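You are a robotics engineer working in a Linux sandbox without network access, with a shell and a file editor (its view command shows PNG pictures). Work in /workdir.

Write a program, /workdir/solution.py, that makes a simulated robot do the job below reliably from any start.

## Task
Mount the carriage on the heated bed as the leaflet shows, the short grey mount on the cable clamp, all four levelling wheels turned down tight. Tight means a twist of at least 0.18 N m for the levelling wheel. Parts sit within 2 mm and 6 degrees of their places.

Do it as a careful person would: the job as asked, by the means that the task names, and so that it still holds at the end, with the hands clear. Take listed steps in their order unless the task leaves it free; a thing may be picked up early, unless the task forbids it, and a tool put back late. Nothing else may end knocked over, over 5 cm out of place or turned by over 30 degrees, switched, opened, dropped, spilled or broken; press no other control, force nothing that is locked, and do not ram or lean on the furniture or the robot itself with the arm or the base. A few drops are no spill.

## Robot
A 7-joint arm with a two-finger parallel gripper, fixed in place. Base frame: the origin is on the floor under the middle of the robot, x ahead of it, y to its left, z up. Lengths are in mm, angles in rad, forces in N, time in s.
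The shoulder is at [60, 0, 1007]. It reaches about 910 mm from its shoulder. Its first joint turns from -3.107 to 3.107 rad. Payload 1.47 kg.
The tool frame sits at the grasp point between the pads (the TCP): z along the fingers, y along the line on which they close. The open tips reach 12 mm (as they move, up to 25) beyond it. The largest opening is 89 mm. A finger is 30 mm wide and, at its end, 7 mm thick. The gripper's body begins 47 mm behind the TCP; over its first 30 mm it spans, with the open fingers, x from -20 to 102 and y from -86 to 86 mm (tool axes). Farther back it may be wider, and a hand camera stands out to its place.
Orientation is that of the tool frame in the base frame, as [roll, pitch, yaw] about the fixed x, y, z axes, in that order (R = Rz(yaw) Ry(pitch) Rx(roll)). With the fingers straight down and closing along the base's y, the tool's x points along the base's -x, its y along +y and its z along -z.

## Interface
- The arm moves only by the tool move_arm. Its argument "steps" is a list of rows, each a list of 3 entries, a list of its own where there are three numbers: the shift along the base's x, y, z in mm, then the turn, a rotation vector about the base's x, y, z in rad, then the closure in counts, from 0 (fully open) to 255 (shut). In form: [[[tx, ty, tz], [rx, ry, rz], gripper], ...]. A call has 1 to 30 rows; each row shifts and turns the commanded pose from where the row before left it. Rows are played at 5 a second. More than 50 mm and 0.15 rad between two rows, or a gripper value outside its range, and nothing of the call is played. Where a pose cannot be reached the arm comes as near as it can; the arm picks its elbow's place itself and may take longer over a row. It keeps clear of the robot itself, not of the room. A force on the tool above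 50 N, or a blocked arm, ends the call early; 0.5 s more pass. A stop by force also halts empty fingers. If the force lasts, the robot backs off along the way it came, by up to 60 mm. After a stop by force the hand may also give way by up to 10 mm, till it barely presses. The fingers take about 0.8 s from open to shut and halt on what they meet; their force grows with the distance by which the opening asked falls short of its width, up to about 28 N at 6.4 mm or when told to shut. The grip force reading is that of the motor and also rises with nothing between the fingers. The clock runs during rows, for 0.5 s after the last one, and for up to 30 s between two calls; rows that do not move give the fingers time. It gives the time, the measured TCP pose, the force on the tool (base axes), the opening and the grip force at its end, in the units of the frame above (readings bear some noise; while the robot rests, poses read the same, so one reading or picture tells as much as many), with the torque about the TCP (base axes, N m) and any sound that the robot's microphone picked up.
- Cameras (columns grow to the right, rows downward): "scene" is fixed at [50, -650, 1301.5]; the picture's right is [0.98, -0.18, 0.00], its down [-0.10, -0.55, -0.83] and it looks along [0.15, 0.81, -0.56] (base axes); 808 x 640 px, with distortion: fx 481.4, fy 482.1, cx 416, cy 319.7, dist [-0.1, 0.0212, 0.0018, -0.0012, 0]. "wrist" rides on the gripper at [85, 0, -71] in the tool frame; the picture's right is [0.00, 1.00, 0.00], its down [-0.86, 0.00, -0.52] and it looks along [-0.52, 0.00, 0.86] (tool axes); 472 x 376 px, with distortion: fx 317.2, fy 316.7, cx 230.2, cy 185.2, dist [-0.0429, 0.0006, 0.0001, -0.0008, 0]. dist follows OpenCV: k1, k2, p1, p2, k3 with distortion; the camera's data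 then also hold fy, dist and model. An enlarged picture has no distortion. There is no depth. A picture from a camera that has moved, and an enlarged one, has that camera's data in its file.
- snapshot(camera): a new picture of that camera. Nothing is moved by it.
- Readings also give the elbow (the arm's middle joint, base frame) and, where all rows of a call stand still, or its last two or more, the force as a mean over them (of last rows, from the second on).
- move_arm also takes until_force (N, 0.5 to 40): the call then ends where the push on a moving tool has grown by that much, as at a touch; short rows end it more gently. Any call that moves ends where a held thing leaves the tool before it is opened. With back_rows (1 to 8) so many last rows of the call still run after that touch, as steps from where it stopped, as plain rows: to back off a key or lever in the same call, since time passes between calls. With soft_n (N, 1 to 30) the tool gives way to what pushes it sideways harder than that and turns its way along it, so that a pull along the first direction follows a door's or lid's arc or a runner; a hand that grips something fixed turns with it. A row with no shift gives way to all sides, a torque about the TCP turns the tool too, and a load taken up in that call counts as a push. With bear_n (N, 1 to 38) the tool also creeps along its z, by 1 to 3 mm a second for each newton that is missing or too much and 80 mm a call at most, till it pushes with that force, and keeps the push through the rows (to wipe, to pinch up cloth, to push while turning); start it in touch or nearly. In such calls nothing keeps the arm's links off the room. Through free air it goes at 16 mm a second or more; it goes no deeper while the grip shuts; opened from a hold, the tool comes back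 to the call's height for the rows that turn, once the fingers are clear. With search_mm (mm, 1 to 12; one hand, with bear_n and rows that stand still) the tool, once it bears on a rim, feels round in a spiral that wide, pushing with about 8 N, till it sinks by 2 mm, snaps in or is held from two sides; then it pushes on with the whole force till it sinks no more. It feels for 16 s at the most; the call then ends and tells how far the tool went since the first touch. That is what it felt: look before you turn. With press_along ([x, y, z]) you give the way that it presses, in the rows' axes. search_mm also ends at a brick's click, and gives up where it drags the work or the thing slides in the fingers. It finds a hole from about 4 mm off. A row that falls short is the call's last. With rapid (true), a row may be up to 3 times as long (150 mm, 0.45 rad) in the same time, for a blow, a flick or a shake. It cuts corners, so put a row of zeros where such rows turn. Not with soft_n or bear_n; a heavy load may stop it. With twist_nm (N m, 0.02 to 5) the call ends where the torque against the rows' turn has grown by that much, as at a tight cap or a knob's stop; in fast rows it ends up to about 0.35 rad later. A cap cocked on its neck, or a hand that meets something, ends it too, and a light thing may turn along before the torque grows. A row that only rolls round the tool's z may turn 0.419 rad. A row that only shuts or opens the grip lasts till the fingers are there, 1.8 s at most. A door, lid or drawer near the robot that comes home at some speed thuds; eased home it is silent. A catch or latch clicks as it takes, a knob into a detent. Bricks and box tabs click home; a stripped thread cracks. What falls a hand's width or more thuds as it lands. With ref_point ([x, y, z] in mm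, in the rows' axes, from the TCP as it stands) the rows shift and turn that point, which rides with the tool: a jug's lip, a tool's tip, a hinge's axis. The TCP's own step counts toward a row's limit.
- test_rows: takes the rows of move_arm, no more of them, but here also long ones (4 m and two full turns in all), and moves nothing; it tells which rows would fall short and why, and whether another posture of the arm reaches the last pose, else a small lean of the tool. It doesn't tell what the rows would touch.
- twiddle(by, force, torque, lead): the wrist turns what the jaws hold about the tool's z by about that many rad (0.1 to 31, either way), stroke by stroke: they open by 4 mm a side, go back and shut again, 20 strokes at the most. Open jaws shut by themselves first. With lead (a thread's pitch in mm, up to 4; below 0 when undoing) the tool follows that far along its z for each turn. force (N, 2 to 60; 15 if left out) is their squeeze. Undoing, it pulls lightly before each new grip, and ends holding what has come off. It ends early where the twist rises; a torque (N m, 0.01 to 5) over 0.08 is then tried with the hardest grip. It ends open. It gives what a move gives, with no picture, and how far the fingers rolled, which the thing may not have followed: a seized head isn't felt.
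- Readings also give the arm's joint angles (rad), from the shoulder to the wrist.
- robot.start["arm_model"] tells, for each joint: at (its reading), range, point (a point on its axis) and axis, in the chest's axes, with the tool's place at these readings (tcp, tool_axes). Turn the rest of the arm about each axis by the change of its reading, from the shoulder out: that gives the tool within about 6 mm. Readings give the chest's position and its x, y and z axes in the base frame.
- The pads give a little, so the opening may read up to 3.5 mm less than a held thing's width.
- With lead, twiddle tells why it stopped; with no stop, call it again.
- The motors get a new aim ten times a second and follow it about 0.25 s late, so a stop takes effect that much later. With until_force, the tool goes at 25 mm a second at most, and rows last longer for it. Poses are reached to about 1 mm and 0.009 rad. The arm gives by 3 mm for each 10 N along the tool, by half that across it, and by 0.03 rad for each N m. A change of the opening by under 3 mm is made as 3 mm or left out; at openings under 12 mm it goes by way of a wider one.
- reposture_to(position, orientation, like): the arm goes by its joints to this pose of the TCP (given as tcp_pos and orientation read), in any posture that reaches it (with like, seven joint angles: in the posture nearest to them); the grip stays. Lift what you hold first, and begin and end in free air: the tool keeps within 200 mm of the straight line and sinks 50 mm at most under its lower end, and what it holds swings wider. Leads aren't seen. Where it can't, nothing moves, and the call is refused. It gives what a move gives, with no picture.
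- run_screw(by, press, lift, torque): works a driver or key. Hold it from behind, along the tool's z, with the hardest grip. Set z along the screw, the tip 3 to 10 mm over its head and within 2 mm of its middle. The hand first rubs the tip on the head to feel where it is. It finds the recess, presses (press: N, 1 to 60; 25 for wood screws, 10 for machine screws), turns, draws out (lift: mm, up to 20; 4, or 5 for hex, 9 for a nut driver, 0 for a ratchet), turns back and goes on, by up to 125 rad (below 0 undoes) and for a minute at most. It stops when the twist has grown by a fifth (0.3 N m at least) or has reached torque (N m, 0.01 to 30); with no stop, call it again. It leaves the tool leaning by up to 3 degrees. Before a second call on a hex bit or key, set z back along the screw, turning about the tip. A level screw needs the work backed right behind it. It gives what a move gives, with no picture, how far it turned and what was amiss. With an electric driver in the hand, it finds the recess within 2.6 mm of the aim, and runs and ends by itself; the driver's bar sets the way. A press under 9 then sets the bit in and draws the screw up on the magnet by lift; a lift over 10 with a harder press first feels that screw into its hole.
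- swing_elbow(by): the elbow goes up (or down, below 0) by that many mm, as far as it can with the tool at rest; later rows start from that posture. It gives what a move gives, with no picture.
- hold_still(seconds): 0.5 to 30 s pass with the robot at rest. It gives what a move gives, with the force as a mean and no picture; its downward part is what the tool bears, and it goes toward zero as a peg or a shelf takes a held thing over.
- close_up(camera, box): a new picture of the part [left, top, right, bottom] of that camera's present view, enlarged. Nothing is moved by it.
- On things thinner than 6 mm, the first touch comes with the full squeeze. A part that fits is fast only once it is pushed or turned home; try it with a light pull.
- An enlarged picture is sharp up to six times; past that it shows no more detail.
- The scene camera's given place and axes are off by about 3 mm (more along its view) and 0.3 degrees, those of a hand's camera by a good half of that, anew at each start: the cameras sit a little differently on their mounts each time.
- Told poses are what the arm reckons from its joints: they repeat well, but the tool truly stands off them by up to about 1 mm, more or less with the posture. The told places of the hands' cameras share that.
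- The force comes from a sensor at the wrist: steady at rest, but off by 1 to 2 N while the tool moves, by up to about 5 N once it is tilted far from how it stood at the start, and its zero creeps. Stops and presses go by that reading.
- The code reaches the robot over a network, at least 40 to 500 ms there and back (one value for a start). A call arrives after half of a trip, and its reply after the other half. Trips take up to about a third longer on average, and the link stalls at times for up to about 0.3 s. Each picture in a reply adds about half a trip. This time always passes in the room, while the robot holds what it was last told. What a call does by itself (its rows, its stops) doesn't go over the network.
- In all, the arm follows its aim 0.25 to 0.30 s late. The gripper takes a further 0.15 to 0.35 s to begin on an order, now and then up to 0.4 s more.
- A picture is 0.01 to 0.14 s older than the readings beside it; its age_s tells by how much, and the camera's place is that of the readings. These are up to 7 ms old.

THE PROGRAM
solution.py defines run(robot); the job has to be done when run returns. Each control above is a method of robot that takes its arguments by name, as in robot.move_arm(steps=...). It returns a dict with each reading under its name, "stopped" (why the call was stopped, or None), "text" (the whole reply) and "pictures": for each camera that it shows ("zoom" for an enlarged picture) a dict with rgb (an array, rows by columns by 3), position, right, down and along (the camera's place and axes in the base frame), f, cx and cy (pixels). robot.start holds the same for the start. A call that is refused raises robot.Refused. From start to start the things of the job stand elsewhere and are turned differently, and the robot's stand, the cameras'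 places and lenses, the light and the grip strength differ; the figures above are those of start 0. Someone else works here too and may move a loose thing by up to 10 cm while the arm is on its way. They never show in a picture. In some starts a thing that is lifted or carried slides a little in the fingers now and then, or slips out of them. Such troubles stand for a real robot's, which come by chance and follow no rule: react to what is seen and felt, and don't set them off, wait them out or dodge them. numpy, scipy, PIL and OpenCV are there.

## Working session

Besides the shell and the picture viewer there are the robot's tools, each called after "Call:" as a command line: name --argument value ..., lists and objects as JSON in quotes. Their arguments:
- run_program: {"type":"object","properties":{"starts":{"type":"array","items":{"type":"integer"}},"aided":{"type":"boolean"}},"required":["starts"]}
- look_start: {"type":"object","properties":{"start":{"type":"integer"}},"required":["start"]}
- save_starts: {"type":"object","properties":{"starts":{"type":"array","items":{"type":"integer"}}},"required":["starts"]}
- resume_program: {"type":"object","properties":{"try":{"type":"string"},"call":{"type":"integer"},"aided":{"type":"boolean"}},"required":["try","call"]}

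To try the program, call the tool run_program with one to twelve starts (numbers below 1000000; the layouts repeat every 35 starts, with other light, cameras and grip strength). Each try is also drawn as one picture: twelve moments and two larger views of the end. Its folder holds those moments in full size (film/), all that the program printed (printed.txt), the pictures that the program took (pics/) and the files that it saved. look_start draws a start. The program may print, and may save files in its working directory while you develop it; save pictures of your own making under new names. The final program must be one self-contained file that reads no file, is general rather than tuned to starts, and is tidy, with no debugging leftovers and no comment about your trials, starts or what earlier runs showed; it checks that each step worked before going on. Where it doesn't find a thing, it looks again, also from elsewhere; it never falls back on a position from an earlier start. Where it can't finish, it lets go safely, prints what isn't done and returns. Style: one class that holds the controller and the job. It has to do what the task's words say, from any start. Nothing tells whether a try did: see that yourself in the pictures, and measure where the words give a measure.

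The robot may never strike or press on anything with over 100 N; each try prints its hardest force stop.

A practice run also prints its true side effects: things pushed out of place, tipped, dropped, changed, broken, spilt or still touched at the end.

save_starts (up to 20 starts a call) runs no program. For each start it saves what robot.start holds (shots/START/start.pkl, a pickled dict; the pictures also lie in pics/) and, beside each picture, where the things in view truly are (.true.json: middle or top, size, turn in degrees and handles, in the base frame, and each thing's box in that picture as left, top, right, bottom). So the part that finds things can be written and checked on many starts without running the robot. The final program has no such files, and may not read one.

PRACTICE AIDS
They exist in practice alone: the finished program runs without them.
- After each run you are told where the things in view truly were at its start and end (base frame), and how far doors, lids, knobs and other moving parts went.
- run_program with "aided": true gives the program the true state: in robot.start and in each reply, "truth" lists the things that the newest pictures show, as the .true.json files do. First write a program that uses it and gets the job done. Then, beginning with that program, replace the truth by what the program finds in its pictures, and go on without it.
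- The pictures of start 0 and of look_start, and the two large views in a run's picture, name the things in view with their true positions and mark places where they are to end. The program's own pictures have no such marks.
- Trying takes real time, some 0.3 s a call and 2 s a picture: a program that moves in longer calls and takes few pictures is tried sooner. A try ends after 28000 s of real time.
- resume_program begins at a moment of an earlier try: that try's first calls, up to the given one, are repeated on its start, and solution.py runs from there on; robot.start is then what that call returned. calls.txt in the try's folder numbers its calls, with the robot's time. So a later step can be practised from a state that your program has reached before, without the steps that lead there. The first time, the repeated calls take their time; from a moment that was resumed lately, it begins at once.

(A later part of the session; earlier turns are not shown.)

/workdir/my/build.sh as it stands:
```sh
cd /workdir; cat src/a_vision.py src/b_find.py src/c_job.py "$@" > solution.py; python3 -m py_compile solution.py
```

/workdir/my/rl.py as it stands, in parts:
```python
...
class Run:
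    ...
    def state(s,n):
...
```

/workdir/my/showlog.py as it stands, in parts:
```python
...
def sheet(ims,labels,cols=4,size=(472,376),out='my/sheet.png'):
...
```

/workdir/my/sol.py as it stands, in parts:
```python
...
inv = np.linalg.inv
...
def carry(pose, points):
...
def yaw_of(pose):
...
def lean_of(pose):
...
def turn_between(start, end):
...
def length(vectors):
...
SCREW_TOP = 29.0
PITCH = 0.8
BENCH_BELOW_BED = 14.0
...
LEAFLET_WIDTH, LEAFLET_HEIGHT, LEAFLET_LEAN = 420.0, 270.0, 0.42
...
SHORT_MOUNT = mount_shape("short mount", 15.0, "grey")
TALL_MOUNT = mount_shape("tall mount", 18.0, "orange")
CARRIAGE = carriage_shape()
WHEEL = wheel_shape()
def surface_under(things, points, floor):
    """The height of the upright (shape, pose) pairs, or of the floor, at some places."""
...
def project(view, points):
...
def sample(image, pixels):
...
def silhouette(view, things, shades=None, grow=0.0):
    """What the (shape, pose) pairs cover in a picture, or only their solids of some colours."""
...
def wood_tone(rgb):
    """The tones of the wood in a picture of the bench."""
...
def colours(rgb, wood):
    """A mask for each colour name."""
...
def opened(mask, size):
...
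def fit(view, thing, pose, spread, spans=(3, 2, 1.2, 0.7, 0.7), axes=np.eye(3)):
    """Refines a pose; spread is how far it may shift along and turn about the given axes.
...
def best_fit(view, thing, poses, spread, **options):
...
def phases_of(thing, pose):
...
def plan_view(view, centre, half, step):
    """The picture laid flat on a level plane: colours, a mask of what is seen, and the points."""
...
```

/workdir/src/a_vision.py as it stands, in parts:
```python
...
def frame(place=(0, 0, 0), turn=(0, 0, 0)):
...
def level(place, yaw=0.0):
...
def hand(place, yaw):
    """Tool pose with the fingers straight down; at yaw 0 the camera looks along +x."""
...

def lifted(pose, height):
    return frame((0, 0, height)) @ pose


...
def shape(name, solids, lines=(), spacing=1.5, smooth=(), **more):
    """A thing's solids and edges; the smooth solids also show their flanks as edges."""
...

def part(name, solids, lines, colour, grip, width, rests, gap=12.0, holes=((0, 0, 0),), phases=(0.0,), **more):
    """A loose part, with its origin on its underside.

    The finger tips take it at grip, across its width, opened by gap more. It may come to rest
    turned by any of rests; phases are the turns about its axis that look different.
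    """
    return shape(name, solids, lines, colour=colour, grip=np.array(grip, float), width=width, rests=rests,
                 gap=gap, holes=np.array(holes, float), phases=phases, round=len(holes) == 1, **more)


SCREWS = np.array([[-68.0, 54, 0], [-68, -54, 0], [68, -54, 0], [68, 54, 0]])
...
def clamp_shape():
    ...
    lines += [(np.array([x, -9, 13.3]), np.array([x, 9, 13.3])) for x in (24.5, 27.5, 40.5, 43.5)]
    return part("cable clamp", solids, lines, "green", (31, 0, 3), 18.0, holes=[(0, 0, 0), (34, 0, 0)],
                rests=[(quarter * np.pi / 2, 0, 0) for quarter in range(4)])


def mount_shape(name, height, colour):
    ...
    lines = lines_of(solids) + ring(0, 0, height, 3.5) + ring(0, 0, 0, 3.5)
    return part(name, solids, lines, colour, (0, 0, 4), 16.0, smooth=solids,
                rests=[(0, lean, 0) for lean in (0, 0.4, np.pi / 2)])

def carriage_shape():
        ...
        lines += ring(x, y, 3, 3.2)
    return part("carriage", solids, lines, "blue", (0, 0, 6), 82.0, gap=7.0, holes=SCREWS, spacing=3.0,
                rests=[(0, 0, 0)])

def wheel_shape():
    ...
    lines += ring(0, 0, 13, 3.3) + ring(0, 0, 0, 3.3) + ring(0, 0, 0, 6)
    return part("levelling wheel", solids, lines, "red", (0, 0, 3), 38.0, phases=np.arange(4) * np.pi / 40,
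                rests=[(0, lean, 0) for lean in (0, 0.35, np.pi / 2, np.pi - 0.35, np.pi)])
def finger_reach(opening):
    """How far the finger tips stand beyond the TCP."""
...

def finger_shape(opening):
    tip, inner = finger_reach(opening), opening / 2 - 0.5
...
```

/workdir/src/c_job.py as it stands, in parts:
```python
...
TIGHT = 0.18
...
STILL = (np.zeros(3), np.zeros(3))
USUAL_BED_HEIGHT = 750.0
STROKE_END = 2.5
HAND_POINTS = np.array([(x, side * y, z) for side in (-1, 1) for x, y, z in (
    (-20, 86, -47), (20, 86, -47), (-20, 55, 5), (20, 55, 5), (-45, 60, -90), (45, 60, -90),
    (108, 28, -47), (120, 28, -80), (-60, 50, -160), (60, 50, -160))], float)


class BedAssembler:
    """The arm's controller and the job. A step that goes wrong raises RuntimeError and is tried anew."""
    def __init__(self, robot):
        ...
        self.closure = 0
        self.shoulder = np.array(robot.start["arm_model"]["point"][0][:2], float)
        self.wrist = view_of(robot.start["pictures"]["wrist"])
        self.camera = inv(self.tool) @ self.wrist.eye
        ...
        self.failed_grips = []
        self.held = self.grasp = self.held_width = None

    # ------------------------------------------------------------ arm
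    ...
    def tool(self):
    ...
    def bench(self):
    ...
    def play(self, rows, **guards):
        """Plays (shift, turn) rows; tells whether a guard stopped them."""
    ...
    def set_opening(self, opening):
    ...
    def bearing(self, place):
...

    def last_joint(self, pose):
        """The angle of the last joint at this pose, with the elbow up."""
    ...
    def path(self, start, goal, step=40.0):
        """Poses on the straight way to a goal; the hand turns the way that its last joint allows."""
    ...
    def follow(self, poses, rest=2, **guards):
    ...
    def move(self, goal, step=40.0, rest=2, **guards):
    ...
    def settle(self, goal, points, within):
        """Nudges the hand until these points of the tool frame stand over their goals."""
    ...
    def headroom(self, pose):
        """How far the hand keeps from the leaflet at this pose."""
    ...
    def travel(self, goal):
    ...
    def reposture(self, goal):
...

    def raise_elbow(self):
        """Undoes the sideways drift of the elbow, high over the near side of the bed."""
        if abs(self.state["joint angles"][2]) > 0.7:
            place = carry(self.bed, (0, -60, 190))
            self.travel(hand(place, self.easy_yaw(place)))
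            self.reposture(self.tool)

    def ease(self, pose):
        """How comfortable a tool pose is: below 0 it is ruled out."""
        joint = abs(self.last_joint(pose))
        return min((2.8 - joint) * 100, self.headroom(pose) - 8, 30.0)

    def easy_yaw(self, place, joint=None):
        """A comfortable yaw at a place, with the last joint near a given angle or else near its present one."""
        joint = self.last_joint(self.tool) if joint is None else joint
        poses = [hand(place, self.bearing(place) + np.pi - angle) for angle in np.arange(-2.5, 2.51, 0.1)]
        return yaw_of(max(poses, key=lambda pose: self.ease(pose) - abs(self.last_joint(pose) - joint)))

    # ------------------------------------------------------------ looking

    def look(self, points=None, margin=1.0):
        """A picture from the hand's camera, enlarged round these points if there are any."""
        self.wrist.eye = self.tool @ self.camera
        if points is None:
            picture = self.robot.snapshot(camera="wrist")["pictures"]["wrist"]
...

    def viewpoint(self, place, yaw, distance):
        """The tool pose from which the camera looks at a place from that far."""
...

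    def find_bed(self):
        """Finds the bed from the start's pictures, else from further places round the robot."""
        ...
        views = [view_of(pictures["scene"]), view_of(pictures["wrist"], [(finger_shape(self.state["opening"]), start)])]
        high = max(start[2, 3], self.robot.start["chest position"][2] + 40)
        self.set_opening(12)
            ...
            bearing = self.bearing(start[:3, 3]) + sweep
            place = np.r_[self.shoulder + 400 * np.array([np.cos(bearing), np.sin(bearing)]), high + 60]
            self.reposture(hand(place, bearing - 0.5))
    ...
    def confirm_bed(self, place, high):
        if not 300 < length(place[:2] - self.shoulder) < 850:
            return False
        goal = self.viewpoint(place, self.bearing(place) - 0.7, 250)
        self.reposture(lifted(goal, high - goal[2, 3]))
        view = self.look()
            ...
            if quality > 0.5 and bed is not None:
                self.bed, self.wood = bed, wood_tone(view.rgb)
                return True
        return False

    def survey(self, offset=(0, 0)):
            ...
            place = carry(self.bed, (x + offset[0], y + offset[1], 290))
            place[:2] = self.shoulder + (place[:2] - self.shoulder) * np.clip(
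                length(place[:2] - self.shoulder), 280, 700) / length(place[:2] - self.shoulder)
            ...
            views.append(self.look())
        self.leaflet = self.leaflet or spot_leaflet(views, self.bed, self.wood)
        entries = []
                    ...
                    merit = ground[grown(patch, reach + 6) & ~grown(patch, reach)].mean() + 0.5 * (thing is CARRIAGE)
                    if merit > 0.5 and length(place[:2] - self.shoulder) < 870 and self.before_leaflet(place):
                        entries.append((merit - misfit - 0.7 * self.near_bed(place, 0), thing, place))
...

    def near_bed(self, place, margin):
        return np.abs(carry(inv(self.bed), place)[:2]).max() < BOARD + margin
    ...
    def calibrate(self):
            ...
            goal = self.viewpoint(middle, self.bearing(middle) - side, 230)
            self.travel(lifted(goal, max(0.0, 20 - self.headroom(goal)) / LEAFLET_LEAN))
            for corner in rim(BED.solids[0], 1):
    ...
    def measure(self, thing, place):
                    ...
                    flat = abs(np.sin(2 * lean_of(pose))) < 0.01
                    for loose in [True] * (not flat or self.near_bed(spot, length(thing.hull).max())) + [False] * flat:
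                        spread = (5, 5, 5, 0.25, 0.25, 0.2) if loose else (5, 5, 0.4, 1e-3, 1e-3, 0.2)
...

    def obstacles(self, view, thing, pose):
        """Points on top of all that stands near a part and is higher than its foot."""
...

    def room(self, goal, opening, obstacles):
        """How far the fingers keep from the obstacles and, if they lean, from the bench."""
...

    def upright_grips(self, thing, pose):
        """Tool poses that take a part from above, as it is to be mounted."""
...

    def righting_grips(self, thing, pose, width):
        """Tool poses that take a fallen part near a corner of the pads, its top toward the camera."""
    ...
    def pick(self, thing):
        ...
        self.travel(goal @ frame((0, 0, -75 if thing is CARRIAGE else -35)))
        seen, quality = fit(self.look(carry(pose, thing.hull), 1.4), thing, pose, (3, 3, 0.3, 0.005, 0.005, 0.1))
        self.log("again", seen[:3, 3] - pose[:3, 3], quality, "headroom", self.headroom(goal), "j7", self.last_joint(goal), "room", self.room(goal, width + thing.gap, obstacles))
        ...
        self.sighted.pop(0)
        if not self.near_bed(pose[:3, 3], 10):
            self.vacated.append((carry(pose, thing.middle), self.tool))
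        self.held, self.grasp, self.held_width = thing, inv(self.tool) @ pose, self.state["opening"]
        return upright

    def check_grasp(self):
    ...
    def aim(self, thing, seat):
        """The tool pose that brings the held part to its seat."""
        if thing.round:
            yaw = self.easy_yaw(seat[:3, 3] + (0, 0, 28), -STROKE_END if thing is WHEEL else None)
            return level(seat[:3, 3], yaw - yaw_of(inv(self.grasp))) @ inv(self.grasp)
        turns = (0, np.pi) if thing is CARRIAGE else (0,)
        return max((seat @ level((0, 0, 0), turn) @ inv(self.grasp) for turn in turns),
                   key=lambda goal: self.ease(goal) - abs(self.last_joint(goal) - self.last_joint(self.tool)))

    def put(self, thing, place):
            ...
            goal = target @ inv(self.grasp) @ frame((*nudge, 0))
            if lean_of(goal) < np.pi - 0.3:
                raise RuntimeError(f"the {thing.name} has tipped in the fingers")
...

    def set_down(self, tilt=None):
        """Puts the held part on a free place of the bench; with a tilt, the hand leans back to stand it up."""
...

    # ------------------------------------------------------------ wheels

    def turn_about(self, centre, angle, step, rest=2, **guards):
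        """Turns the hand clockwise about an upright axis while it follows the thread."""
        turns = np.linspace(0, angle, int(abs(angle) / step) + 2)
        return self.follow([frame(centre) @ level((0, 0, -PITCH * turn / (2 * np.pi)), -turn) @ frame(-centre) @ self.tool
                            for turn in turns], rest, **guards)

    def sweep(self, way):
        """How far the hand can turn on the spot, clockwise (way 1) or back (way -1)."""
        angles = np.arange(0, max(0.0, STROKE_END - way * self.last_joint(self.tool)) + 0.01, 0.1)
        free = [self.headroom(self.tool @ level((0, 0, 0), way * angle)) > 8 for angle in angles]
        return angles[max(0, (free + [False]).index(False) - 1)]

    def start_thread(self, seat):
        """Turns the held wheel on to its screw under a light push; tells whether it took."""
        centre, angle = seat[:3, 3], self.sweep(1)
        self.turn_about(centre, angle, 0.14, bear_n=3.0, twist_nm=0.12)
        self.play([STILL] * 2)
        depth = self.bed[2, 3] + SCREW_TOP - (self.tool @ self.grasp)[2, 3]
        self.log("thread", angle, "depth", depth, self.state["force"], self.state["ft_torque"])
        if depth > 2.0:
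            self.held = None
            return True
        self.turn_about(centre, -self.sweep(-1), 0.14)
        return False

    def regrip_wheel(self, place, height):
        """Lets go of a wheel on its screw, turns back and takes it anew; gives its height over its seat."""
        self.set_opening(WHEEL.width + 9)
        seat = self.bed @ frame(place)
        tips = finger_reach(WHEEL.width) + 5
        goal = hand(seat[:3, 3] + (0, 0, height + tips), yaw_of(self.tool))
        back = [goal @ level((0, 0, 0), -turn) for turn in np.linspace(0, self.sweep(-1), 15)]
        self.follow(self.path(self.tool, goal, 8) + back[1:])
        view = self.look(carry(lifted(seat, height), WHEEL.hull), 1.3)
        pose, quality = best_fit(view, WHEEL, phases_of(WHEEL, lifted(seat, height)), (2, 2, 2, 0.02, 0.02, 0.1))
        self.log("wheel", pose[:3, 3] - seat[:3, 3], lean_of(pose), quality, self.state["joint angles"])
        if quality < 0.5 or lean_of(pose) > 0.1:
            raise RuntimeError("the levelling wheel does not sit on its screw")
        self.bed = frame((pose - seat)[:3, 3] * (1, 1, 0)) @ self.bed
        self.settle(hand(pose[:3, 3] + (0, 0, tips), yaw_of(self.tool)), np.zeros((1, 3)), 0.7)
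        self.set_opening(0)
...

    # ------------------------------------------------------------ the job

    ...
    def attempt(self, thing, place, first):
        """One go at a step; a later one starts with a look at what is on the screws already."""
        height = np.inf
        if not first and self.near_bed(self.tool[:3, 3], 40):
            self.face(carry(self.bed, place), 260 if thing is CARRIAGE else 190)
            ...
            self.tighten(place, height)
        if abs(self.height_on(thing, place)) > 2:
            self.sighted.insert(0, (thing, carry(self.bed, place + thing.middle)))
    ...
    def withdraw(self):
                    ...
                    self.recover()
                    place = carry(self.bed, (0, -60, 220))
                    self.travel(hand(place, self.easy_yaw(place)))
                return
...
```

Call:
save_starts --starts '[12,13,14,15,16,17,18,19,20,21,22]'

```text
shots/12: start.pkl, pics/000_scene.true.json, pics/000_wrist.true.json
shots/13: start.pkl, pics/000_scene.true.json, pics/000_wrist.true.json
shots/14: start.pkl, pics/000_scene.true.json, pics/000_wrist.true.json
shots/15: start.pkl, pics/000_scene.true.json, pics/000_wrist.true.json
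shots/16: start.pkl, pics/000_scene.true.json, pics/000_wrist.true.json
shots/17: start.pkl, pics/000_scene.true.json, pics/000_wrist.true.json
shots/18: start.pkl, pics/000_scene.true.json, pics/000_wrist.true.json
shots/19: start.pkl, pics/000_scene.true.json, pics/000_wrist.true.json
shots/20: start.pkl, pics/000_scene.true.json, pics/000_wrist.true.json
shots/21: start.pkl, pics/000_scene.true.json, pics/000_wrist.true.json
shots/22: start.pkl, pics/000_scene.true.json, pics/000_wrist.true.json
```

```bash
cd /workdir && cat > my/lay.py <<'E'
import json,glob,numpy as np,pickle
def things(i):
    out={}
    for c in ('scene','wrist'):
        for x in json.load(open(f'/workdir/shots/{i}/pics/000_{c}.true.json'))['things']:
            if 'centre' in x: out[(x['name'],tuple(x['centre']))]=x
    return list(out.values())
if __name__=='__main__':
  for i in range(23):
    t=things(i)
    r=lambda p:round(float(np.hypot(p[0]-60,p[1])))
    s=pickle.load(open(f'shots/{i}/start.pkl','rb'))
    far=[(x['name'][:5],r(x['centre'])) for x in t if any(w in x['name'] for w in ('bed ','wheel','clamp')) and r(x['centre'])>690]
    car=[(r(x['centre']),round((x['yaw']-np.degrees(np.arctan2(x['centre'][1],x['centre'][0]-60)))%180)) for x in t if 'carriage' in x['name']]
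    b=[x for x in t if x['name']=='heated bed']
    sc=None
    if b:
        b=b[0];a=np.radians(b['yaw']);R=np.array([[np.cos(a),-np.sin(a)],[np.sin(a),np.cos(a)]])
        sc=(b['centre'],b['yaw'],[r(np.array(b['centre'][:2])+R@p) for p in ([-68,54],[-68,-54],[68,-54],[68,54])])
    print(i,s['chest position'][2],'bed',sc,'car',car,'far',far, 'min',min(r(x['centre']) for x in t if any(w in x['name'] for w in ('bed ','wheel','clamp'))), len([x for x in t if any(w in x['name'] for w in ('bed ','wheel','clamp'))]))
E
python3 my/lay.py
```

```text
0 1007.1 bed None car [(617, 48)] far [('level', 709)] min 391 10
1 1007.1 bed None car [(686, 23)] far [('tall ', 770), ('level', 756)] min 462 10
2 1006.9 bed None car [(655, 43)] far [('level', 751)] min 365 10
3 1007.0 bed None car [(638, 70)] far [] min 361 10
4 1007.0 bed ([410.0, 339.0, 766.0], -45.0, [545, 437, 440, 546]) car [(579, 128)] far [('level', 715)] min 354 10
5 1007.0 bed ([587.0, 375.0, 766.0], -45.0, [693, 585, 610, 714]) car [(608, 143)] far [('tall ', 724), ('tall ', 788), ('level', 797)] min 487 10
6 1006.9 bed ([445.0, 375.0, 766.0], -45.0, [595, 487, 489, 596]) car [(701, 134)] far [('bed c', 701), ('level', 731), ('level', 720)] min 381 10
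7 1006.8 bed ([481.0, 339.0, 766.0], -45.0, [591, 484, 500, 605]) car [(588, 113)] far [('level', 708)] min 440 10
8 1007.0 bed ([481.0, 410.0, 766.0], -45.0, [644, 537, 539, 646]) car [(676, 72)] far [('short', 828), ('tall ', 733), ('level', 711)] min 429 10
9 1006.9 bed None car [(561, 128)] far [('short', 705), ('tall ', 730)] min 376 10
10 1007.0 bed ([552.0, 269.0, 766.0], -45.0, [599, 492, 534, 634]) car [(572, 34)] far [('short', 703), ('tall ', 733)] min 361 10
11 1006.9 bed ([622.0, 269.0, 766.0], -45.0, [657, 551, 600, 698]) car [(804, 59)] far [('short', 714), ('tall ', 774), ('bed c', 804)] min 453 10
12 1007.1 bed ([552.0, 269.0, 766.0], -45.0, [599, 492, 534, 634]) car [(563, 57)] far [('tall ', 716), ('tall ', 762)] min 379 10
13 1006.9 bed ([530.0, 200.0, 766.0], -90.0, [589, 495, 436, 540]) car [(412, 160)] far [('level', 698)] min 361 10
14 1007.1 bed None car [(664, 23)] far [('tall ', 719)] min 381 10
15 1007.1 bed ([445.0, 304.0, 766.0], -45.0, [541, 433, 451, 556]) car [(473, 51)] far [] min 310 10
16 1006.9 bed ([445.0, 304.0, 766.0], -45.0, [541, 433, 451, 556]) car [(573, 21)] far [] min 338 10
17 1007.1 bed ([480.0, -100.0, 766.0], -90.0, [475, 367, 403, 503]) car [(613, 12)] far [] min 261 10
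18 1007.0 bed ([552.0, 269.0, 766.0], -45.0, [599, 492, 534, 634]) car [(660, 118)] far [('tall ', 719)] min 398 10
19 1007.0 bed ([587.0, 304.0, 766.0], -45.0, [648, 541, 579, 680]) car [(690, 29)] far [('level', 806)] min 418 10
20 1007.0 bed None car [(756, 137)] far [('bed c', 756), ('level', 809)] min 397 10
21 1007.1 bed None car [(567, 104)] far [('tall ', 721)] min 358 10
22 1007.1 bed ([516.0, 304.0, 766.0], -45.0, [593, 485, 514, 617]) car [(572, 111)] far [('tall ', 763), ('tall ', 719)] min 346 10
```

```bash
cd /workdir && python3 -c "
import cv2,numpy as np
ims=[cv2.imread(f'shots/{i}/pics/000_scene.png') for i in (13,17,20,14)]
ims=[cv2.resize(m,(808,640)) for m in ims]
cv2.imwrite('my/sheet.png',np.vstack([np.hstack(ims[:2]),np.hstack(ims[2:])]))
ims=[cv2.imread(f'shots/{i}/pics/000_wrist.png') for i in (13,17,20,14)]
ims=[cv2.resize(m,(472,376)) for m in ims]
cv2.imwrite('my/sheet2.png',np.vstack([np.hstack(ims[:2]),np.hstack(ims[2:])]))
"
```

```text
(no output)
```

View /workdir/my/sheet.png

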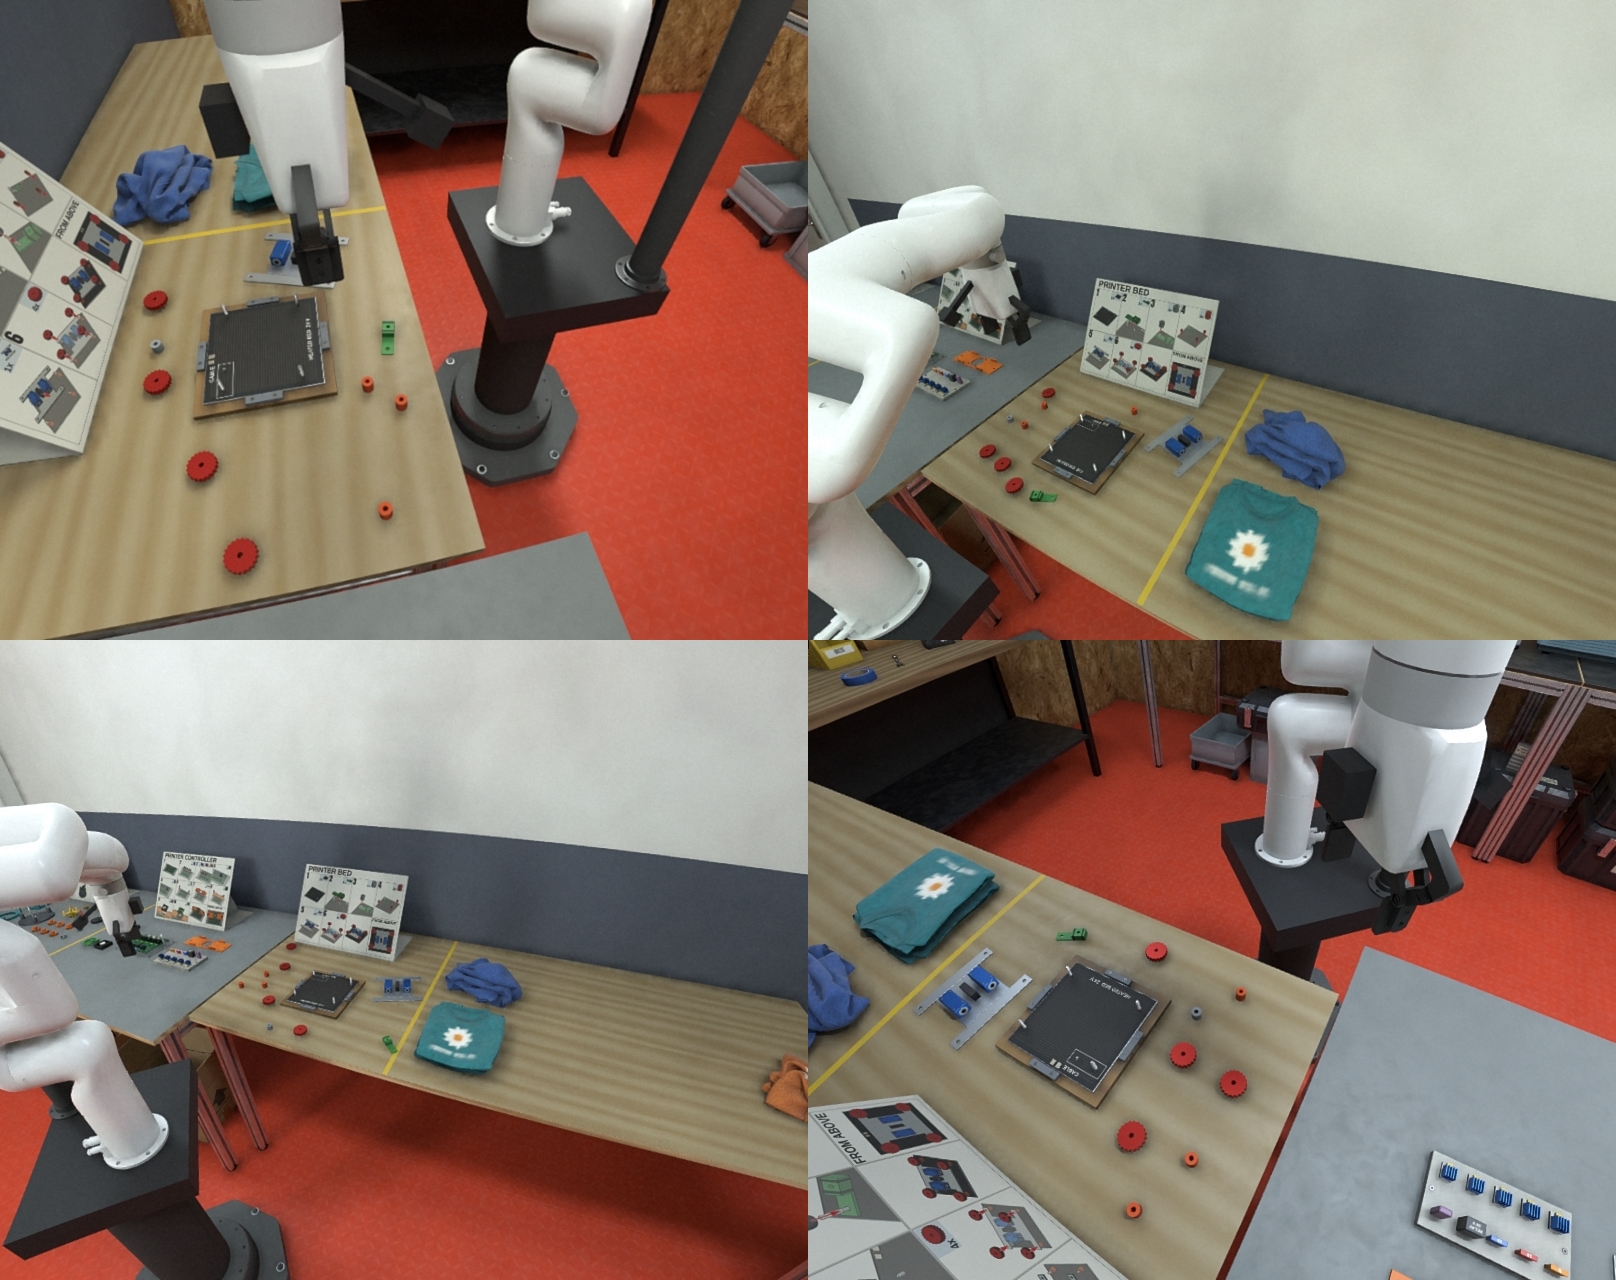

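```bash
cd /workdir
python3 - <<'E'
import re
p='/workdir/src/a_vision.py'; s=open(p).read()
s=s.replace('''def lifted(pose, height):
    return frame((0, 0, height)) @ pose
''','''def leaning(pose, lean):
    """A tool pose with the fingers swung toward the camera's side."""
    return pose @ frame(turn=(0, lean, 0))


def lifted(pose, height):
    return frame((0, 0, height)) @ pose


def turned(pose, centre, angle):
    """A pose turned clockwise about an upright axis."""
    return frame(centre) @ level((0, 0, 0), -angle) @ frame(-centre) @ pose
''')
s=s.replace('''def part(name, solids, lines, colour, grip, width, rests, gap=12.0, holes=((0, 0, 0),), phases=(0.0,), **more):
    """A loose part, with its origin on its underside.

    The finger tips take it at grip, across its width, opened by gap more. It may come to rest
    turned by any of rests; phases are the turns about its axis that look different.
    """
    return shape(name, solids, lines, colour=colour, grip=np.array(grip, float), width=width, rests=rests,
                 gap=gap, holes=np.array(holes, float), phases=phases, round=len(holes) == 1, **more)
''','''def part(name, solids, lines, colour, holds, rests, holes=((0, 0, 0),), phases=(0.0,), **more):
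    """A loose part, with its origin on its underside.

    Each hold is a place for the finger tips, the hand's yaw and the width between the fingers; the
    first serves for mounting. The part may come to rest turned by any of rests. Phases are the
    turns about its axis that look different.
    """
    turns = np.arange(0, 2 * np.pi, 0.1) if len(holes) == 1 else (0, np.pi)
    holds = [(np.array(place, float), yaw + turn, width) for place, yaw, width in holds for turn in turns]
    return shape(name, solids, lines, colour=colour, holds=holds, width=holds[0][2], rests=rests,
                 holes=np.array(holes, float), phases=phases, round=len(holes) == 1, **more)
''')
s=s.replace('''    return part("cable clamp", solids, lines, "green", (31, 0, 3), 18.0, holes=[(0, 0, 0), (34, 0, 0)],
                rests=[(quarter * np.pi / 2, 0, 0) for quarter in range(4)])''','''    return part("cable clamp", solids, lines, "green", [((31, 0, 3), 0, 18.0), ((34, 0, 5), np.pi / 2, 24.0)],
                rests=[(quarter * np.pi / 2, 0, 0) for quarter in range(4)], holes=[(0, 0, 0), (34, 0, 0)])''')
s=s.replace('''    return part(name, solids, lines, colour, (0, 0, 4), 16.0, smooth=solids,''','''    return part(name, solids, lines, colour, [((0, 0, 4), 0, 16.0)], smooth=solids,''')
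s=s.replace('''    return part("carriage", solids, lines, "blue", (0, 0, 6), 82.0, gap=7.0, holes=SCREWS, spacing=3.0,
                rests=[(0, 0, 0)])''','''    holds = [((0, 0, 6), np.pi / 2, 82.0), ((-27, 0, 6), 0, 48.0), ((27, 0, 6), 0, 48.0)]
    return part("carriage", solids, lines, "blue", holds, rests=[(0, 0, 0)], holes=SCREWS, spacing=3.0)''')
s=s.replace('''    return part("levelling wheel", solids, lines, "red", (0, 0, 3), 38.0, phases=np.arange(4) * np.pi / 40,''','''    return part("levelling wheel", solids, lines, "red", [((0, 0, 3), 0, 38.0)], phases=np.arange(4) * np.pi / 40,''')
s=s.replace('''def finger_shape(opening):''','''def grip_at(place, yaw, width, lean=0.0):
    """The tool pose with the finger tips at a place; leaning fingers grip toward their lower corner."""
    aside = 16 * lean
    rise = (15 - aside) * np.sin(lean) - 3 * lean
    return leaning(hand(place + (0, 0, rise), yaw), lean) @ frame((aside, 0, -finger_reach(width)))


def finger_shape(opening):''')
open(p,'w').write(s)
E
grep -n "thing.gap\|thing.grip\|vacated\|easy_yaw" src/*.py
```

```text
src/c_job.py:32:        self.vacated = []       # places on the bench from which parts were taken
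src/c_job.py:152:            self.travel(hand(place, self.easy_yaw(place)))
src/c_job.py:160:    def easy_yaw(self, place, joint=None):
src/c_job.py:189:        self.travel(self.viewpoint(place, self.easy_yaw(place + (0, 0, distance - 110)), distance))
src/c_job.py:267:        touch = hand(place, self.easy_yaw(place))
src/c_job.py:382:        return [pose @ hand(thing.grip + (0, 0, finger_reach(thing.width)), yaw) for yaw in yaws]
src/c_job.py:408:            room = min(self.room(goal, width + thing.gap, obstacles), 8.0)
src/c_job.py:414:        tight = self.room(goal, width + thing.gap, obstacles) < 2
src/c_job.py:415:        self.set_opening(width + (min(thing.gap, 6.0) if tight else thing.gap))
src/c_job.py:418:        self.log("again", seen[:3, 3] - pose[:3, 3], quality, "headroom", self.headroom(goal), "j7", self.last_joint(goal), "room", self.room(goal, width + thing.gap, obstacles))
src/c_job.py:442:            self.vacated.append((carry(pose, thing.middle), self.tool))
src/c_job.py:469:            yaw = self.easy_yaw(seat[:3, 3] + (0, 0, 28), -STROKE_END if thing is WHEEL else None)
src/c_job.py:515:        places = [place for place, _ in self.vacated[::-1]]
src/c_job.py:523:            if not tilt and self.vacated:
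src/c_job.py:524:                poses = [self.vacated[-1][1]]
src/c_job.py:650:            self.travel(hand(above, self.easy_yaw(above)))
src/c_job.py:677:                    self.travel(hand(place, self.easy_yaw(place)))
src/dev.py:33:    pickle.dump({k: getattr(job, k) for k in ('bed', 'wood', 'leaflet', 'grasp', 'camera', 'sighted', 'placed', 'vacated')}, open('job.pkl', 'wb'))
```

```bash
cd /workdir && python3 - <<'E'
p='/workdir/src/c_job.py'; s=open(p).read()
def rep(a,b,n=1):
    global s
    assert s.count(a)>=1,a
    assert n==0 or s.count(a)==n,(s.count(a),a)
    s=s.replace(a,b)
def between(a,b,new):
    global s
    i=s.index(a); j=s.index(b,i); s=s[:i]+new+s[j:]
rep('''STROKE_END = 2.5
''','''STROKE_END = 2.5
ARM_LENGTH, WRIST_BEHIND, WRIST_ASIDE = 648.8, 246.8, 76.0
LEANS = (0.0, 0.12, 0.24, 0.36, 0.48, 0.6)
RIGHTING_LEAN = 1.0
MAP_HALF, MAP_STEP = 480.0, 3.0
''')
rep('''        self.shoulder = np.array(robot.start["arm_model"]["point"][0][:2], float)
''','''        self.shoulder = np.add(robot.start["chest position"], robot.start["arm_model"]["point"][1])
''')
rep('''        self.vacated = []       # places on the bench from which parts were taken
''','''        self.map_centre = self.cells = None
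        self.clutter = np.ones((int(2 * MAP_HALF / MAP_STEP),) * 2, bool)
''')
rep('''        self.held = self.grasp = self.held_width = None
''','''        self.held = self.grasp = self.held_width = self.release_lean = None
''')
rep('''    def last_joint(self, pose):''','''    def radius(self, place):
        return length((place - self.shoulder)[..., :2])

    def spare_reach(self, pose):
        """How much farther the arm could stretch at this tool pose."""
        wrist = carry(pose, (0, 0, -WRIST_BEHIND)) - self.shoulder
        along = wrist @ pose[:3, 2]
        return ARM_LENGTH - np.hypot(along, length(wrist - along * pose[:3, 2]) - WRIST_ASIDE)

    def in_reach(self, pose):
        """The pose, shifted along its bearing if it is too far or too near."""
        outward = (pose[:3, 3] - self.shoulder) * (1, 1, 0) / self.radius(pose[:3, 3])
        pose = frame(outward * max(0.0, 290 - self.radius(pose[:3, 3]))) @ pose
        while self.spare_reach(pose) < 15 and self.radius(pose[:3, 3]) > 300:
            pose = frame(-5 * outward) @ pose
        return pose

    def last_joint(self, pose):''')
between('''    def raise_elbow(self):''','''    # ------------------------------------------------------------ looking''','''    def raise_elbow(self):
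        """Undoes the sideways drift of the elbow, high over the near side of the bed."""
        if abs(self.state["joint angles"][2]) > 0.7:
            self.travel(self.easiest(lambda yaw: hand(carry(self.bed, (0, -60, 190)), yaw)))
            self.reposture(self.tool)

    def ease(self, pose):
        """How comfortable a tool pose is: below 0 it is ruled out."""
        joint = abs(self.last_joint(pose))
        return min((2.8 - joint) * 100, self.headroom(pose) - 8, (self.spare_reach(pose) - 8) * 10, 30.0)

    def easiest(self, pose_at, joint=None, bonus=lambda pose: 0.0):
        """The most comfortable pose_at(yaw), with the last joint near a given angle or else near its present one."""
        joint = self.last_joint(self.tool) if joint is None else joint
        return max(map(pose_at, np.arange(0, 2 * np.pi, 0.1)),
                   key=lambda pose: self.ease(pose) - abs(self.last_joint(pose) - joint) + bonus(pose))

    def lean_for(self, place):
        """The least lean with which the fingers can work at a place of the bed."""
        place = carry(self.bed, place)
        poses = [grip_at(place + (0, 0, 12), self.bearing(place) + np.pi + 0.9, WHEEL.width, lean) for lean in LEANS]
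        return next((lean for lean, pose in zip(LEANS, poses) if self.spare_reach(pose) > 8), LEANS[-1])

''')
between('''    def viewpoint(self''','''    def find_bed(self):''','''    def viewpoint(self, place, yaw, distance, lean=0.0):
        """The tool pose from which the camera looks at a place from that far."""
        pose = leaning(hand((0, 0, 0), yaw), lean)
        return frame(place - carry(pose @ self.camera, (0, 0, distance))) @ pose

    def face(self, place, distance):
        goals = [self.easiest(lambda yaw: self.viewpoint(place, yaw, distance, lean)) for lean in LEANS]
        self.travel(next((goal for goal in goals if self.ease(goal) > 5), max(goals, key=self.ease)))

''')
rep('''high = max(start[2, 3], self.robot.start["chest position"][2] + 40)''','''high = max(start[2, 3], self.shoulder[2] + 40)''')
rep('''np.r_[self.shoulder + 400''','''np.r_[self.shoulder[:2] + 400''')
rep('''        if not 300 < length(place[:2] - self.shoulder) < 850:''','''        if not 300 < self.radius(place) < 850:''')
rep('''        self.reposture(lifted(goal, high - goal[2, 3]))''','''        self.reposture(self.in_reach(lifted(goal, high - goal[2, 3])))''')
rep('''                self.bed, self.wood = bed, wood_tone(view.rgb)
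''','''                self.bed, self.wood = bed, wood_tone(view.rgb)
                self.map_centre = bed[:3, 3] - (0, 0, BENCH_BELOW_BED)
''')
between('''            place[:2] = self.shoulder + (place[:2] - self.shoulder) * np.clip(''','''        self.leaflet = self.leaflet or''','''            self.travel(self.in_reach(hand(place, min(facing, self.bearing(place) - 0.4))))
            views.append(self.look())
            self.map_bench(views[-1])
''')
rep('''length(place[:2] - self.shoulder) < 870''','''self.radius(place) < 880''')
rep('''    def near_bed(self, place, margin):''','''    def map_bench(self, view, taken=()):
        """Notes where the bench is not bare in a view, leaving out the (shape, pose) pairs that are taken off it."""
        rgb, seen, self.cells = plan_view(view, level(self.map_centre), MAP_HALF, MAP_STEP)
        gone = sample(silhouette(view, taken, grow=3).astype(np.float32), project(view, self.cells)) > 0
        self.clutter[seen] = opened(~colours(rgb, self.wood)["wood"] & seen & ~gone, 3)[seen]

    def near_bed(self, place, margin):''')
rep('''            self.travel(lifted(goal, max(0.0, 20 - self.headroom(goal)) / LEAFLET_LEAN))''','''            self.travel(self.in_reach(lifted(goal, max(0.0, 20 - self.headroom(goal)) / LEAFLET_LEAN)))''')
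rep('''        touch = hand(place, self.easy_yaw(place))''','''        touch = self.easiest(lambda yaw: hand(place, yaw))''')
rep('''                    for loose in [True] * (not flat or self.near_bed(spot, length(thing.hull).max())) + [False] * flat:''','''                    propped = self.near_bed(spot, length(thing.hull).max())
                    for loose in [True] if not flat else [True, False] if propped else [False]:''')
between('''    def obstacles(self''','''    def room(self''','''    def obstacles(self, thing, pose):
        """Points on top of all that stands round a part and is higher than its foot."""
        distance = length((self.cells - carry(pose, thing.middle))[..., :2])
        near = (distance > 6) & (distance < 110)
        points = self.cells[near]
        points[:, 2] = np.maximum(surface_under(self.assembly, points, self.bench), self.bench + 13 * self.clutter[near])
        return points[points[:, 2] > carry(pose, thing.hull)[:, 2].min() + 2.5]

''')
between('''    def upright_grips(self''','''    def righting_grips(self''','')
between('''    def righting_grips(self''','''        seen, quality = fit(self.look(carry(pose, thing.hull), 1.4), thing, pose, (3, 3, 0.3''','''    def righting_grips(self, thing, pose):
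        """Grips that take a fallen part near a corner of the pads, its top toward the camera."""
        top, flat = pose[:3, 2], lean_of(pose) > 2.9
        if not thing.round:
            top = np.cross(pose[:3, 0], (0, 0, 1)) * np.sign(np.cross(pose[:3, 0], (0, 0, 1)) @ top + 1e-9)
        turns = np.arange(0, 2 * np.pi, 0.2) if flat and thing.round else [0.0]
        if flat and not thing.round or thing in (SHORT_MOUNT, TALL_MOUNT) and lean_of(pose) > 1.3:
            turns = [0.0, np.pi]
        width = thing.width if thing.round else np.ptp(thing.hull[:, 0])
        tilt = 0.45 if thing is WHEEL else 0.15
        side = 9.0 if thing is WHEEL and lean_of(pose) > 2.3 else -7.0
        middle = carry(pose, thing.middle)
        height = middle[2] - carry(pose, thing.hull)[:, 2].min()
        depth = min(8.0, (height - 1.2 - (15 - side) * np.sin(tilt)) / np.cos(tilt))
        return [(leaning(hand(middle, np.arctan2(-top[1], -top[0]) + turn), -tilt)
                 @ frame((-side, 0, depth - finger_reach(width))), width, RIGHTING_LEAN) for turn in turns]

    def choose_grip(self, thing, pose, wanted):
        """The best grip on a part, if possible with the wanted lean.

        A grip is a tool pose, the width between the fingers and the lean at which the part is set down upright.
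        """
        obstacles = self.obstacles(thing, pose)

        def merit(grip):
            goal, width, _ = grip
            ease = self.ease(goal)
            if ease < 0:
                return ease - 100
            room = min(self.room(goal, width + 10, obstacles), 8.0)
            again = sum(length(turn_between(goal, failed)) < 0.5 for failed in self.failed_grips)
            turn = abs(self.last_joint(goal) - self.last_joint(self.tool))
            return min(ease, 10 + 2.5 * room) + 0.1 * ease - 0.3 * turn - 8 * again - 30 * (width != thing.width)

        if lean_of(pose) > 0.55:
            return max(self.righting_grips(thing, pose), key=merit)
        if lean_of(pose) < 0.08:
            pose = level(pose[:3, 3], yaw_of(pose))
        grips = []
        for lean in (wanted, *LEANS):
            grips.append(max(((pose @ grip_at(*hold, lean), hold[2], lean) for hold in thing.holds), key=merit))
            if merit(grips[-1]) > 5:
                break
        return max(grips, key=merit)

    def pick(self, thing, lean):
        """Takes a loose part; tells whether it is held as it is to be mounted, with this lean."""
        pose, view = self.locate(thing)
        self.map_bench(view, [(thing, pose)])
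        goal, width, self.release_lean = self.choose_grip(thing, pose, lean)
        self.set_opening(width + (12 if self.room(goal, width + 12, self.obstacles(thing, pose)) > 2 else 6.5))
        self.travel(goal @ frame((0, 0, -75 if thing is CARRIAGE else -35)))
''')
rep('''"room", self.room(goal, width + thing.gap, obstacles))''','''"spare", self.spare_reach(goal), "lean", self.release_lean, width, "room", self.room(goal, width + 12, self.obstacles(thing, pose)))''')
rep('''        if not self.near_bed(pose[:3, 3], 10):
            self.vacated.append((carry(pose, thing.middle), self.tool))
''','')
rep('''        return upright
''','''        return self.release_lean == lean and width == thing.width
''')
between('''        if thing.round:
            yaw = self.easy_yaw''','''        turns = (0, np.pi) if thing is CARRIAGE''','''        def pose_at(yaw):
            return seat @ level((0, 0, 0), yaw) @ inv(self.grasp)

        if thing is WHEEL:
            return self.easiest(pose_at, -STROKE_END)
        if thing.round:
            obstacles = self.obstacles(thing, seat)
            return self.easiest(pose_at, bonus=lambda goal: 3 * min(self.room(goal, thing.width + 9, obstacles), 3.0))
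''')
rep('''        turns = (0, np.pi) if thing is CARRIAGE else (0,)
        return max((seat @ level((0, 0, 0), turn) @ inv(self.grasp) for turn in turns),
''','''        return max(map(pose_at, (0, np.pi) if thing is CARRIAGE else (0,)),
''')
rep('''            if lean_of(goal) < np.pi - 0.3:''','''            if abs(np.pi - lean_of(goal) - self.release_lean) > 0.3:''')
between('''    def set_down(self''','''    # ------------------------------------------------------------ wheels''','''    def free_place(self):
        """The tool pose that sets the held part down upright on a bare, handy place of the bench."""
        thing, lean = self.held, self.release_lean
        free = cv2.distanceTransform((~self.clutter).astype(np.uint8), cv2.DIST_L2, 3) * MAP_STEP
        body = np.vstack([carry(self.grasp, thing.points[::6]), finger_shape(self.held_width + 9).hull, HAND_POINTS])
        places = self.cells[::6, ::6][free[::6, ::6] > 15]
        goals = []
        for place in places[np.abs(self.radius(places) - 520) < 160]:
            for turn in np.arange(-1.6, 1.7, 0.4):
                pose = leaning(hand((0, 0, 0), self.bearing(place) + np.pi + turn), lean)
                pose = frame(place - carry(pose @ self.grasp, thing.middle)) @ pose
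                points = carry(pose, body)
                lowest = points[:, 2].min()
                low = points[points[:, 2] < lowest + 20 + 40 * lean]
                room = sample(free, ((low - self.map_centre)[None, :, :2] + MAP_HALF) / MAP_STEP).min()
                merit = min(room, 25.0) - 0.02 * length(place - self.tool[:3, 3]) - abs(turn)
                goals.append((merit, lifted(pose, self.bench - lowest)))
        if not goals:
            raise RuntimeError("there is no bare place on the bench")
        goals = sorted(goals, key=lambda entry: -entry[0])[:600]
        merit, goal = max(goals, key=lambda entry: entry[0] + self.ease(entry[1]) + min(self.headroom(entry[1]), 90) / 6)
        self.log("free place", goal[:3, 3], merit, self.ease(goal))
        return goal

    def set_down(self):
        goal = self.free_place()
        self.travel(lifted(goal, 20))
        self.move(lifted(goal, -3), 2, 0, until_force=3)
        self.sighted.insert(0, (self.held, carry(self.tool @ self.grasp, self.held.middle)))
        self.let_go()
        self.move(self.tool @ frame((0, 0, -35)), 10)

''')
between('''    def turn_about(self''','''    # ------------------------------------------------------------ the job''','''    def turn_about(self, centre, angle, step, rest=2, **guards):
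        """Turns the hand clockwise about an upright axis while it follows the thread."""
        turns = np.linspace(0, angle, int(abs(angle) / step) + 2)
        return self.follow([lifted(turned(self.tool, centre, turn), -PITCH * turn / (2 * np.pi)) for turn in turns],
                           rest, **guards)

    def sweep(self, centre, way):
        """How far the hand can turn about an upright axis, clockwise (way 1) or back (way -1)."""
        angles = np.arange(0, max(0.0, STROKE_END - way * self.last_joint(self.tool)) + 0.01, 0.1)
        poses = [turned(self.tool, centre, way * angle) for angle in angles]
        margins = np.array([min(self.headroom(pose) - 8, self.spare_reach(pose) - 6) for pose in poses])
        return angles[np.cumprod(margins > min(0.0, margins[0] - 0.5)).sum() - 1]

    def start_thread(self, seat):
        """Turns the held wheel on to its screw under a light push; tells whether it took."""
        centre = seat[:3, 3]
        self.turn_about(centre, self.sweep(centre, 1), 0.14, bear_n=3.0, twist_nm=0.12)
        self.play([STILL] * 2)
        depth = self.bed[2, 3] + SCREW_TOP - (self.tool @ self.grasp)[2, 3]
        self.log("thread", self.last_joint(self.tool), "depth", depth, self.state["force"], self.state["ft_torque"])
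        if depth > 2.0:
            self.held = None
            return True
        self.turn_about(centre, -self.sweep(centre, -1), 0.14)
        return False

    def wheel_grip(self, wheel, yaw, lean):
        return grip_at(wheel[:3, 3] + (0, 0, 5), yaw, WHEEL.width, lean)

    def regrip_wheel(self, place, height, lean):
        """Lets go of a wheel on its screw, turns back and takes it anew; gives its pose."""
        self.set_opening(WHEEL.width + 9)
        seat = self.bed @ frame(place)
        goal = self.wheel_grip(lifted(seat, height), yaw_of(self.tool), lean)
        angle = self.sweep(seat[:3, 3], -1)
        back = [turned(goal, seat[:3, 3], -turn) for turn in np.linspace(0, angle, int(angle / stroke_step(lean)) + 2)]
        self.follow(self.path(self.tool, goal, 8) + back[1:])
        view = self.look(carry(lifted(seat, height), WHEEL.hull), 1.3)
        pose, quality = best_fit(view, WHEEL, phases_of(WHEEL, lifted(seat, height)), (2, 2, 2, 0.02, 0.02, 0.1))
        self.log("wheel", pose[:3, 3] - seat[:3, 3], lean_of(pose), quality, np.array(self.state["joint angles"]))
        if quality < 0.5 or lean_of(pose) > 0.1:
            raise RuntimeError("the levelling wheel does not sit on its screw")
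        self.bed = frame((pose - seat)[:3, 3] * (1, 1, 0)) @ self.bed
        self.settle(self.wheel_grip(pose, yaw_of(self.tool), lean), np.array([[0, 0, 24.0]]), 0.7)
        self.set_opening(0)
        if abs(self.state["opening"] - WHEEL.width) > 3:
            raise RuntimeError("the fingers missed the levelling wheel")
        return pose

    def pull_tight(self, centre):
        """Turns on in small steps until the twist stays over what is asked; tells whether it came to that."""
        twists = []
        while self.sweep(centre, 1) > 0.05 and len(twists) < 30:
            self.turn_about(centre, 0.1, 0.06, 1)
            twists.append(self.state["ft_torque"][2])
            over = sum(twist > TIGHT + 0.03 for twist in twists)
            if min(twists[-2:]) > TIGHT + 0.08 and over >= 2 or over >= 5:
                self.log("TIGHT", np.array(twists))
                return True
        self.log("not yet tight", np.array(twists))
        return False

    def tighten(self, place, height, lean):
        """Turns a wheel that sits on its screw down, stroke by stroke, until it is tight."""
        turned_by = 0.0
        for _ in range(60):
            wheel = self.regrip_wheel(place, height, lean)
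            centre, start = (wheel if lean else self.tool)[:3, 3], self.last_joint(self.tool)
            stopped = self.turn_about(centre, self.sweep(centre, 1), stroke_step(lean), twist_nm=0.1)
            stroke = self.last_joint(self.tool) - start
            height = max(0.0, wheel[2, 3] - self.bed[2, 3] - place[2] - PITCH * stroke / (2 * np.pi))
            if (stopped or self.state["ft_torque"][2] > 0.08) and self.pull_tight(centre):
                self.set_opening(WHEEL.width + 9)
                return self.move(lifted(self.tool, 35))
            turned_by += max(stroke, 1.0)
            if turned_by > 24 * np.pi:
                break
        raise RuntimeError("the levelling wheel does not get tight")

''')
rep('''class BedAssembler:''','''def stroke_step(lean):
    """The turn of one row: a plain roll of the hand may be faster than a leaning hand's turn."""
    return 0.14 if lean else 0.4


class BedAssembler:''')
between('''        height = np.inf
        if not first''','''        if abs(self.height_on(thing, place)) > 2:''','''        height, lean = np.inf, self.lean_for(place) if thing.round else 0.0
        if not first and self.near_bed(self.tool[:3, 3], 40):
            self.face(carry(self.bed, place), 260 if thing is CARRIAGE else 190)
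            height = self.height_on(thing, place)
        if height > (SCREW_TOP - place[2] - 1 if thing is WHEEL else 2):
            for _ in range(4):
                if self.pick(thing, lean):
                    break
                self.set_down()
            else:
                raise RuntimeError(f"no good grip on the {thing.name} was had")
            self.put(thing, place)
            height = (self.tool @ self.grasp)[2, 3] - self.bed[2, 3] - place[2]
        elif thing is WHEEL:
            self.set_opening(WHEEL.width + 9)
            above = self.bed @ frame(place + (0, 0, height + 15))
            self.travel(self.easiest(lambda yaw: self.wheel_grip(above, yaw, lean)))
        if thing is WHEEL:
            self.tighten(place, height, lean)
''')
rep('''                    place = carry(self.bed, (0, -60, 220))
                    self.travel(hand(place, self.easy_yaw(place)))''','''                    self.travel(self.easiest(lambda yaw: hand(carry(self.bed, (0, -60, 190)), yaw)))''')
open(p,'w').write(s)
E
sed -i "s/, 'vacated')/, 'clutter', 'map_centre')/" src/dev.py
sh my/build.sh && cp solution.py my/sol.py && sh my/build.sh src/dev.py && grep -n "easy_yaw\|shoulder" src/c_job.py
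```

```text
35:        self.shoulder = np.add(robot.start["chest position"], robot.start["arm_model"]["point"][1])
80:        return np.arctan2(place[1] - self.shoulder[1], place[0] - self.shoulder[0])
83:        return length((place - self.shoulder)[..., :2])
87:        wrist = carry(pose, (0, 0, -WRIST_BEHIND)) - self.shoulder
93:        outward = (pose[:3, 3] - self.shoulder) * (1, 1, 0) / self.radius(pose[:3, 3])
228:        high = max(start[2, 3], self.shoulder[2] + 40)
235:            place = np.r_[self.shoulder[:2] + 400 * np.array([np.cos(bearing), np.sin(bearing)]), high + 60]
```

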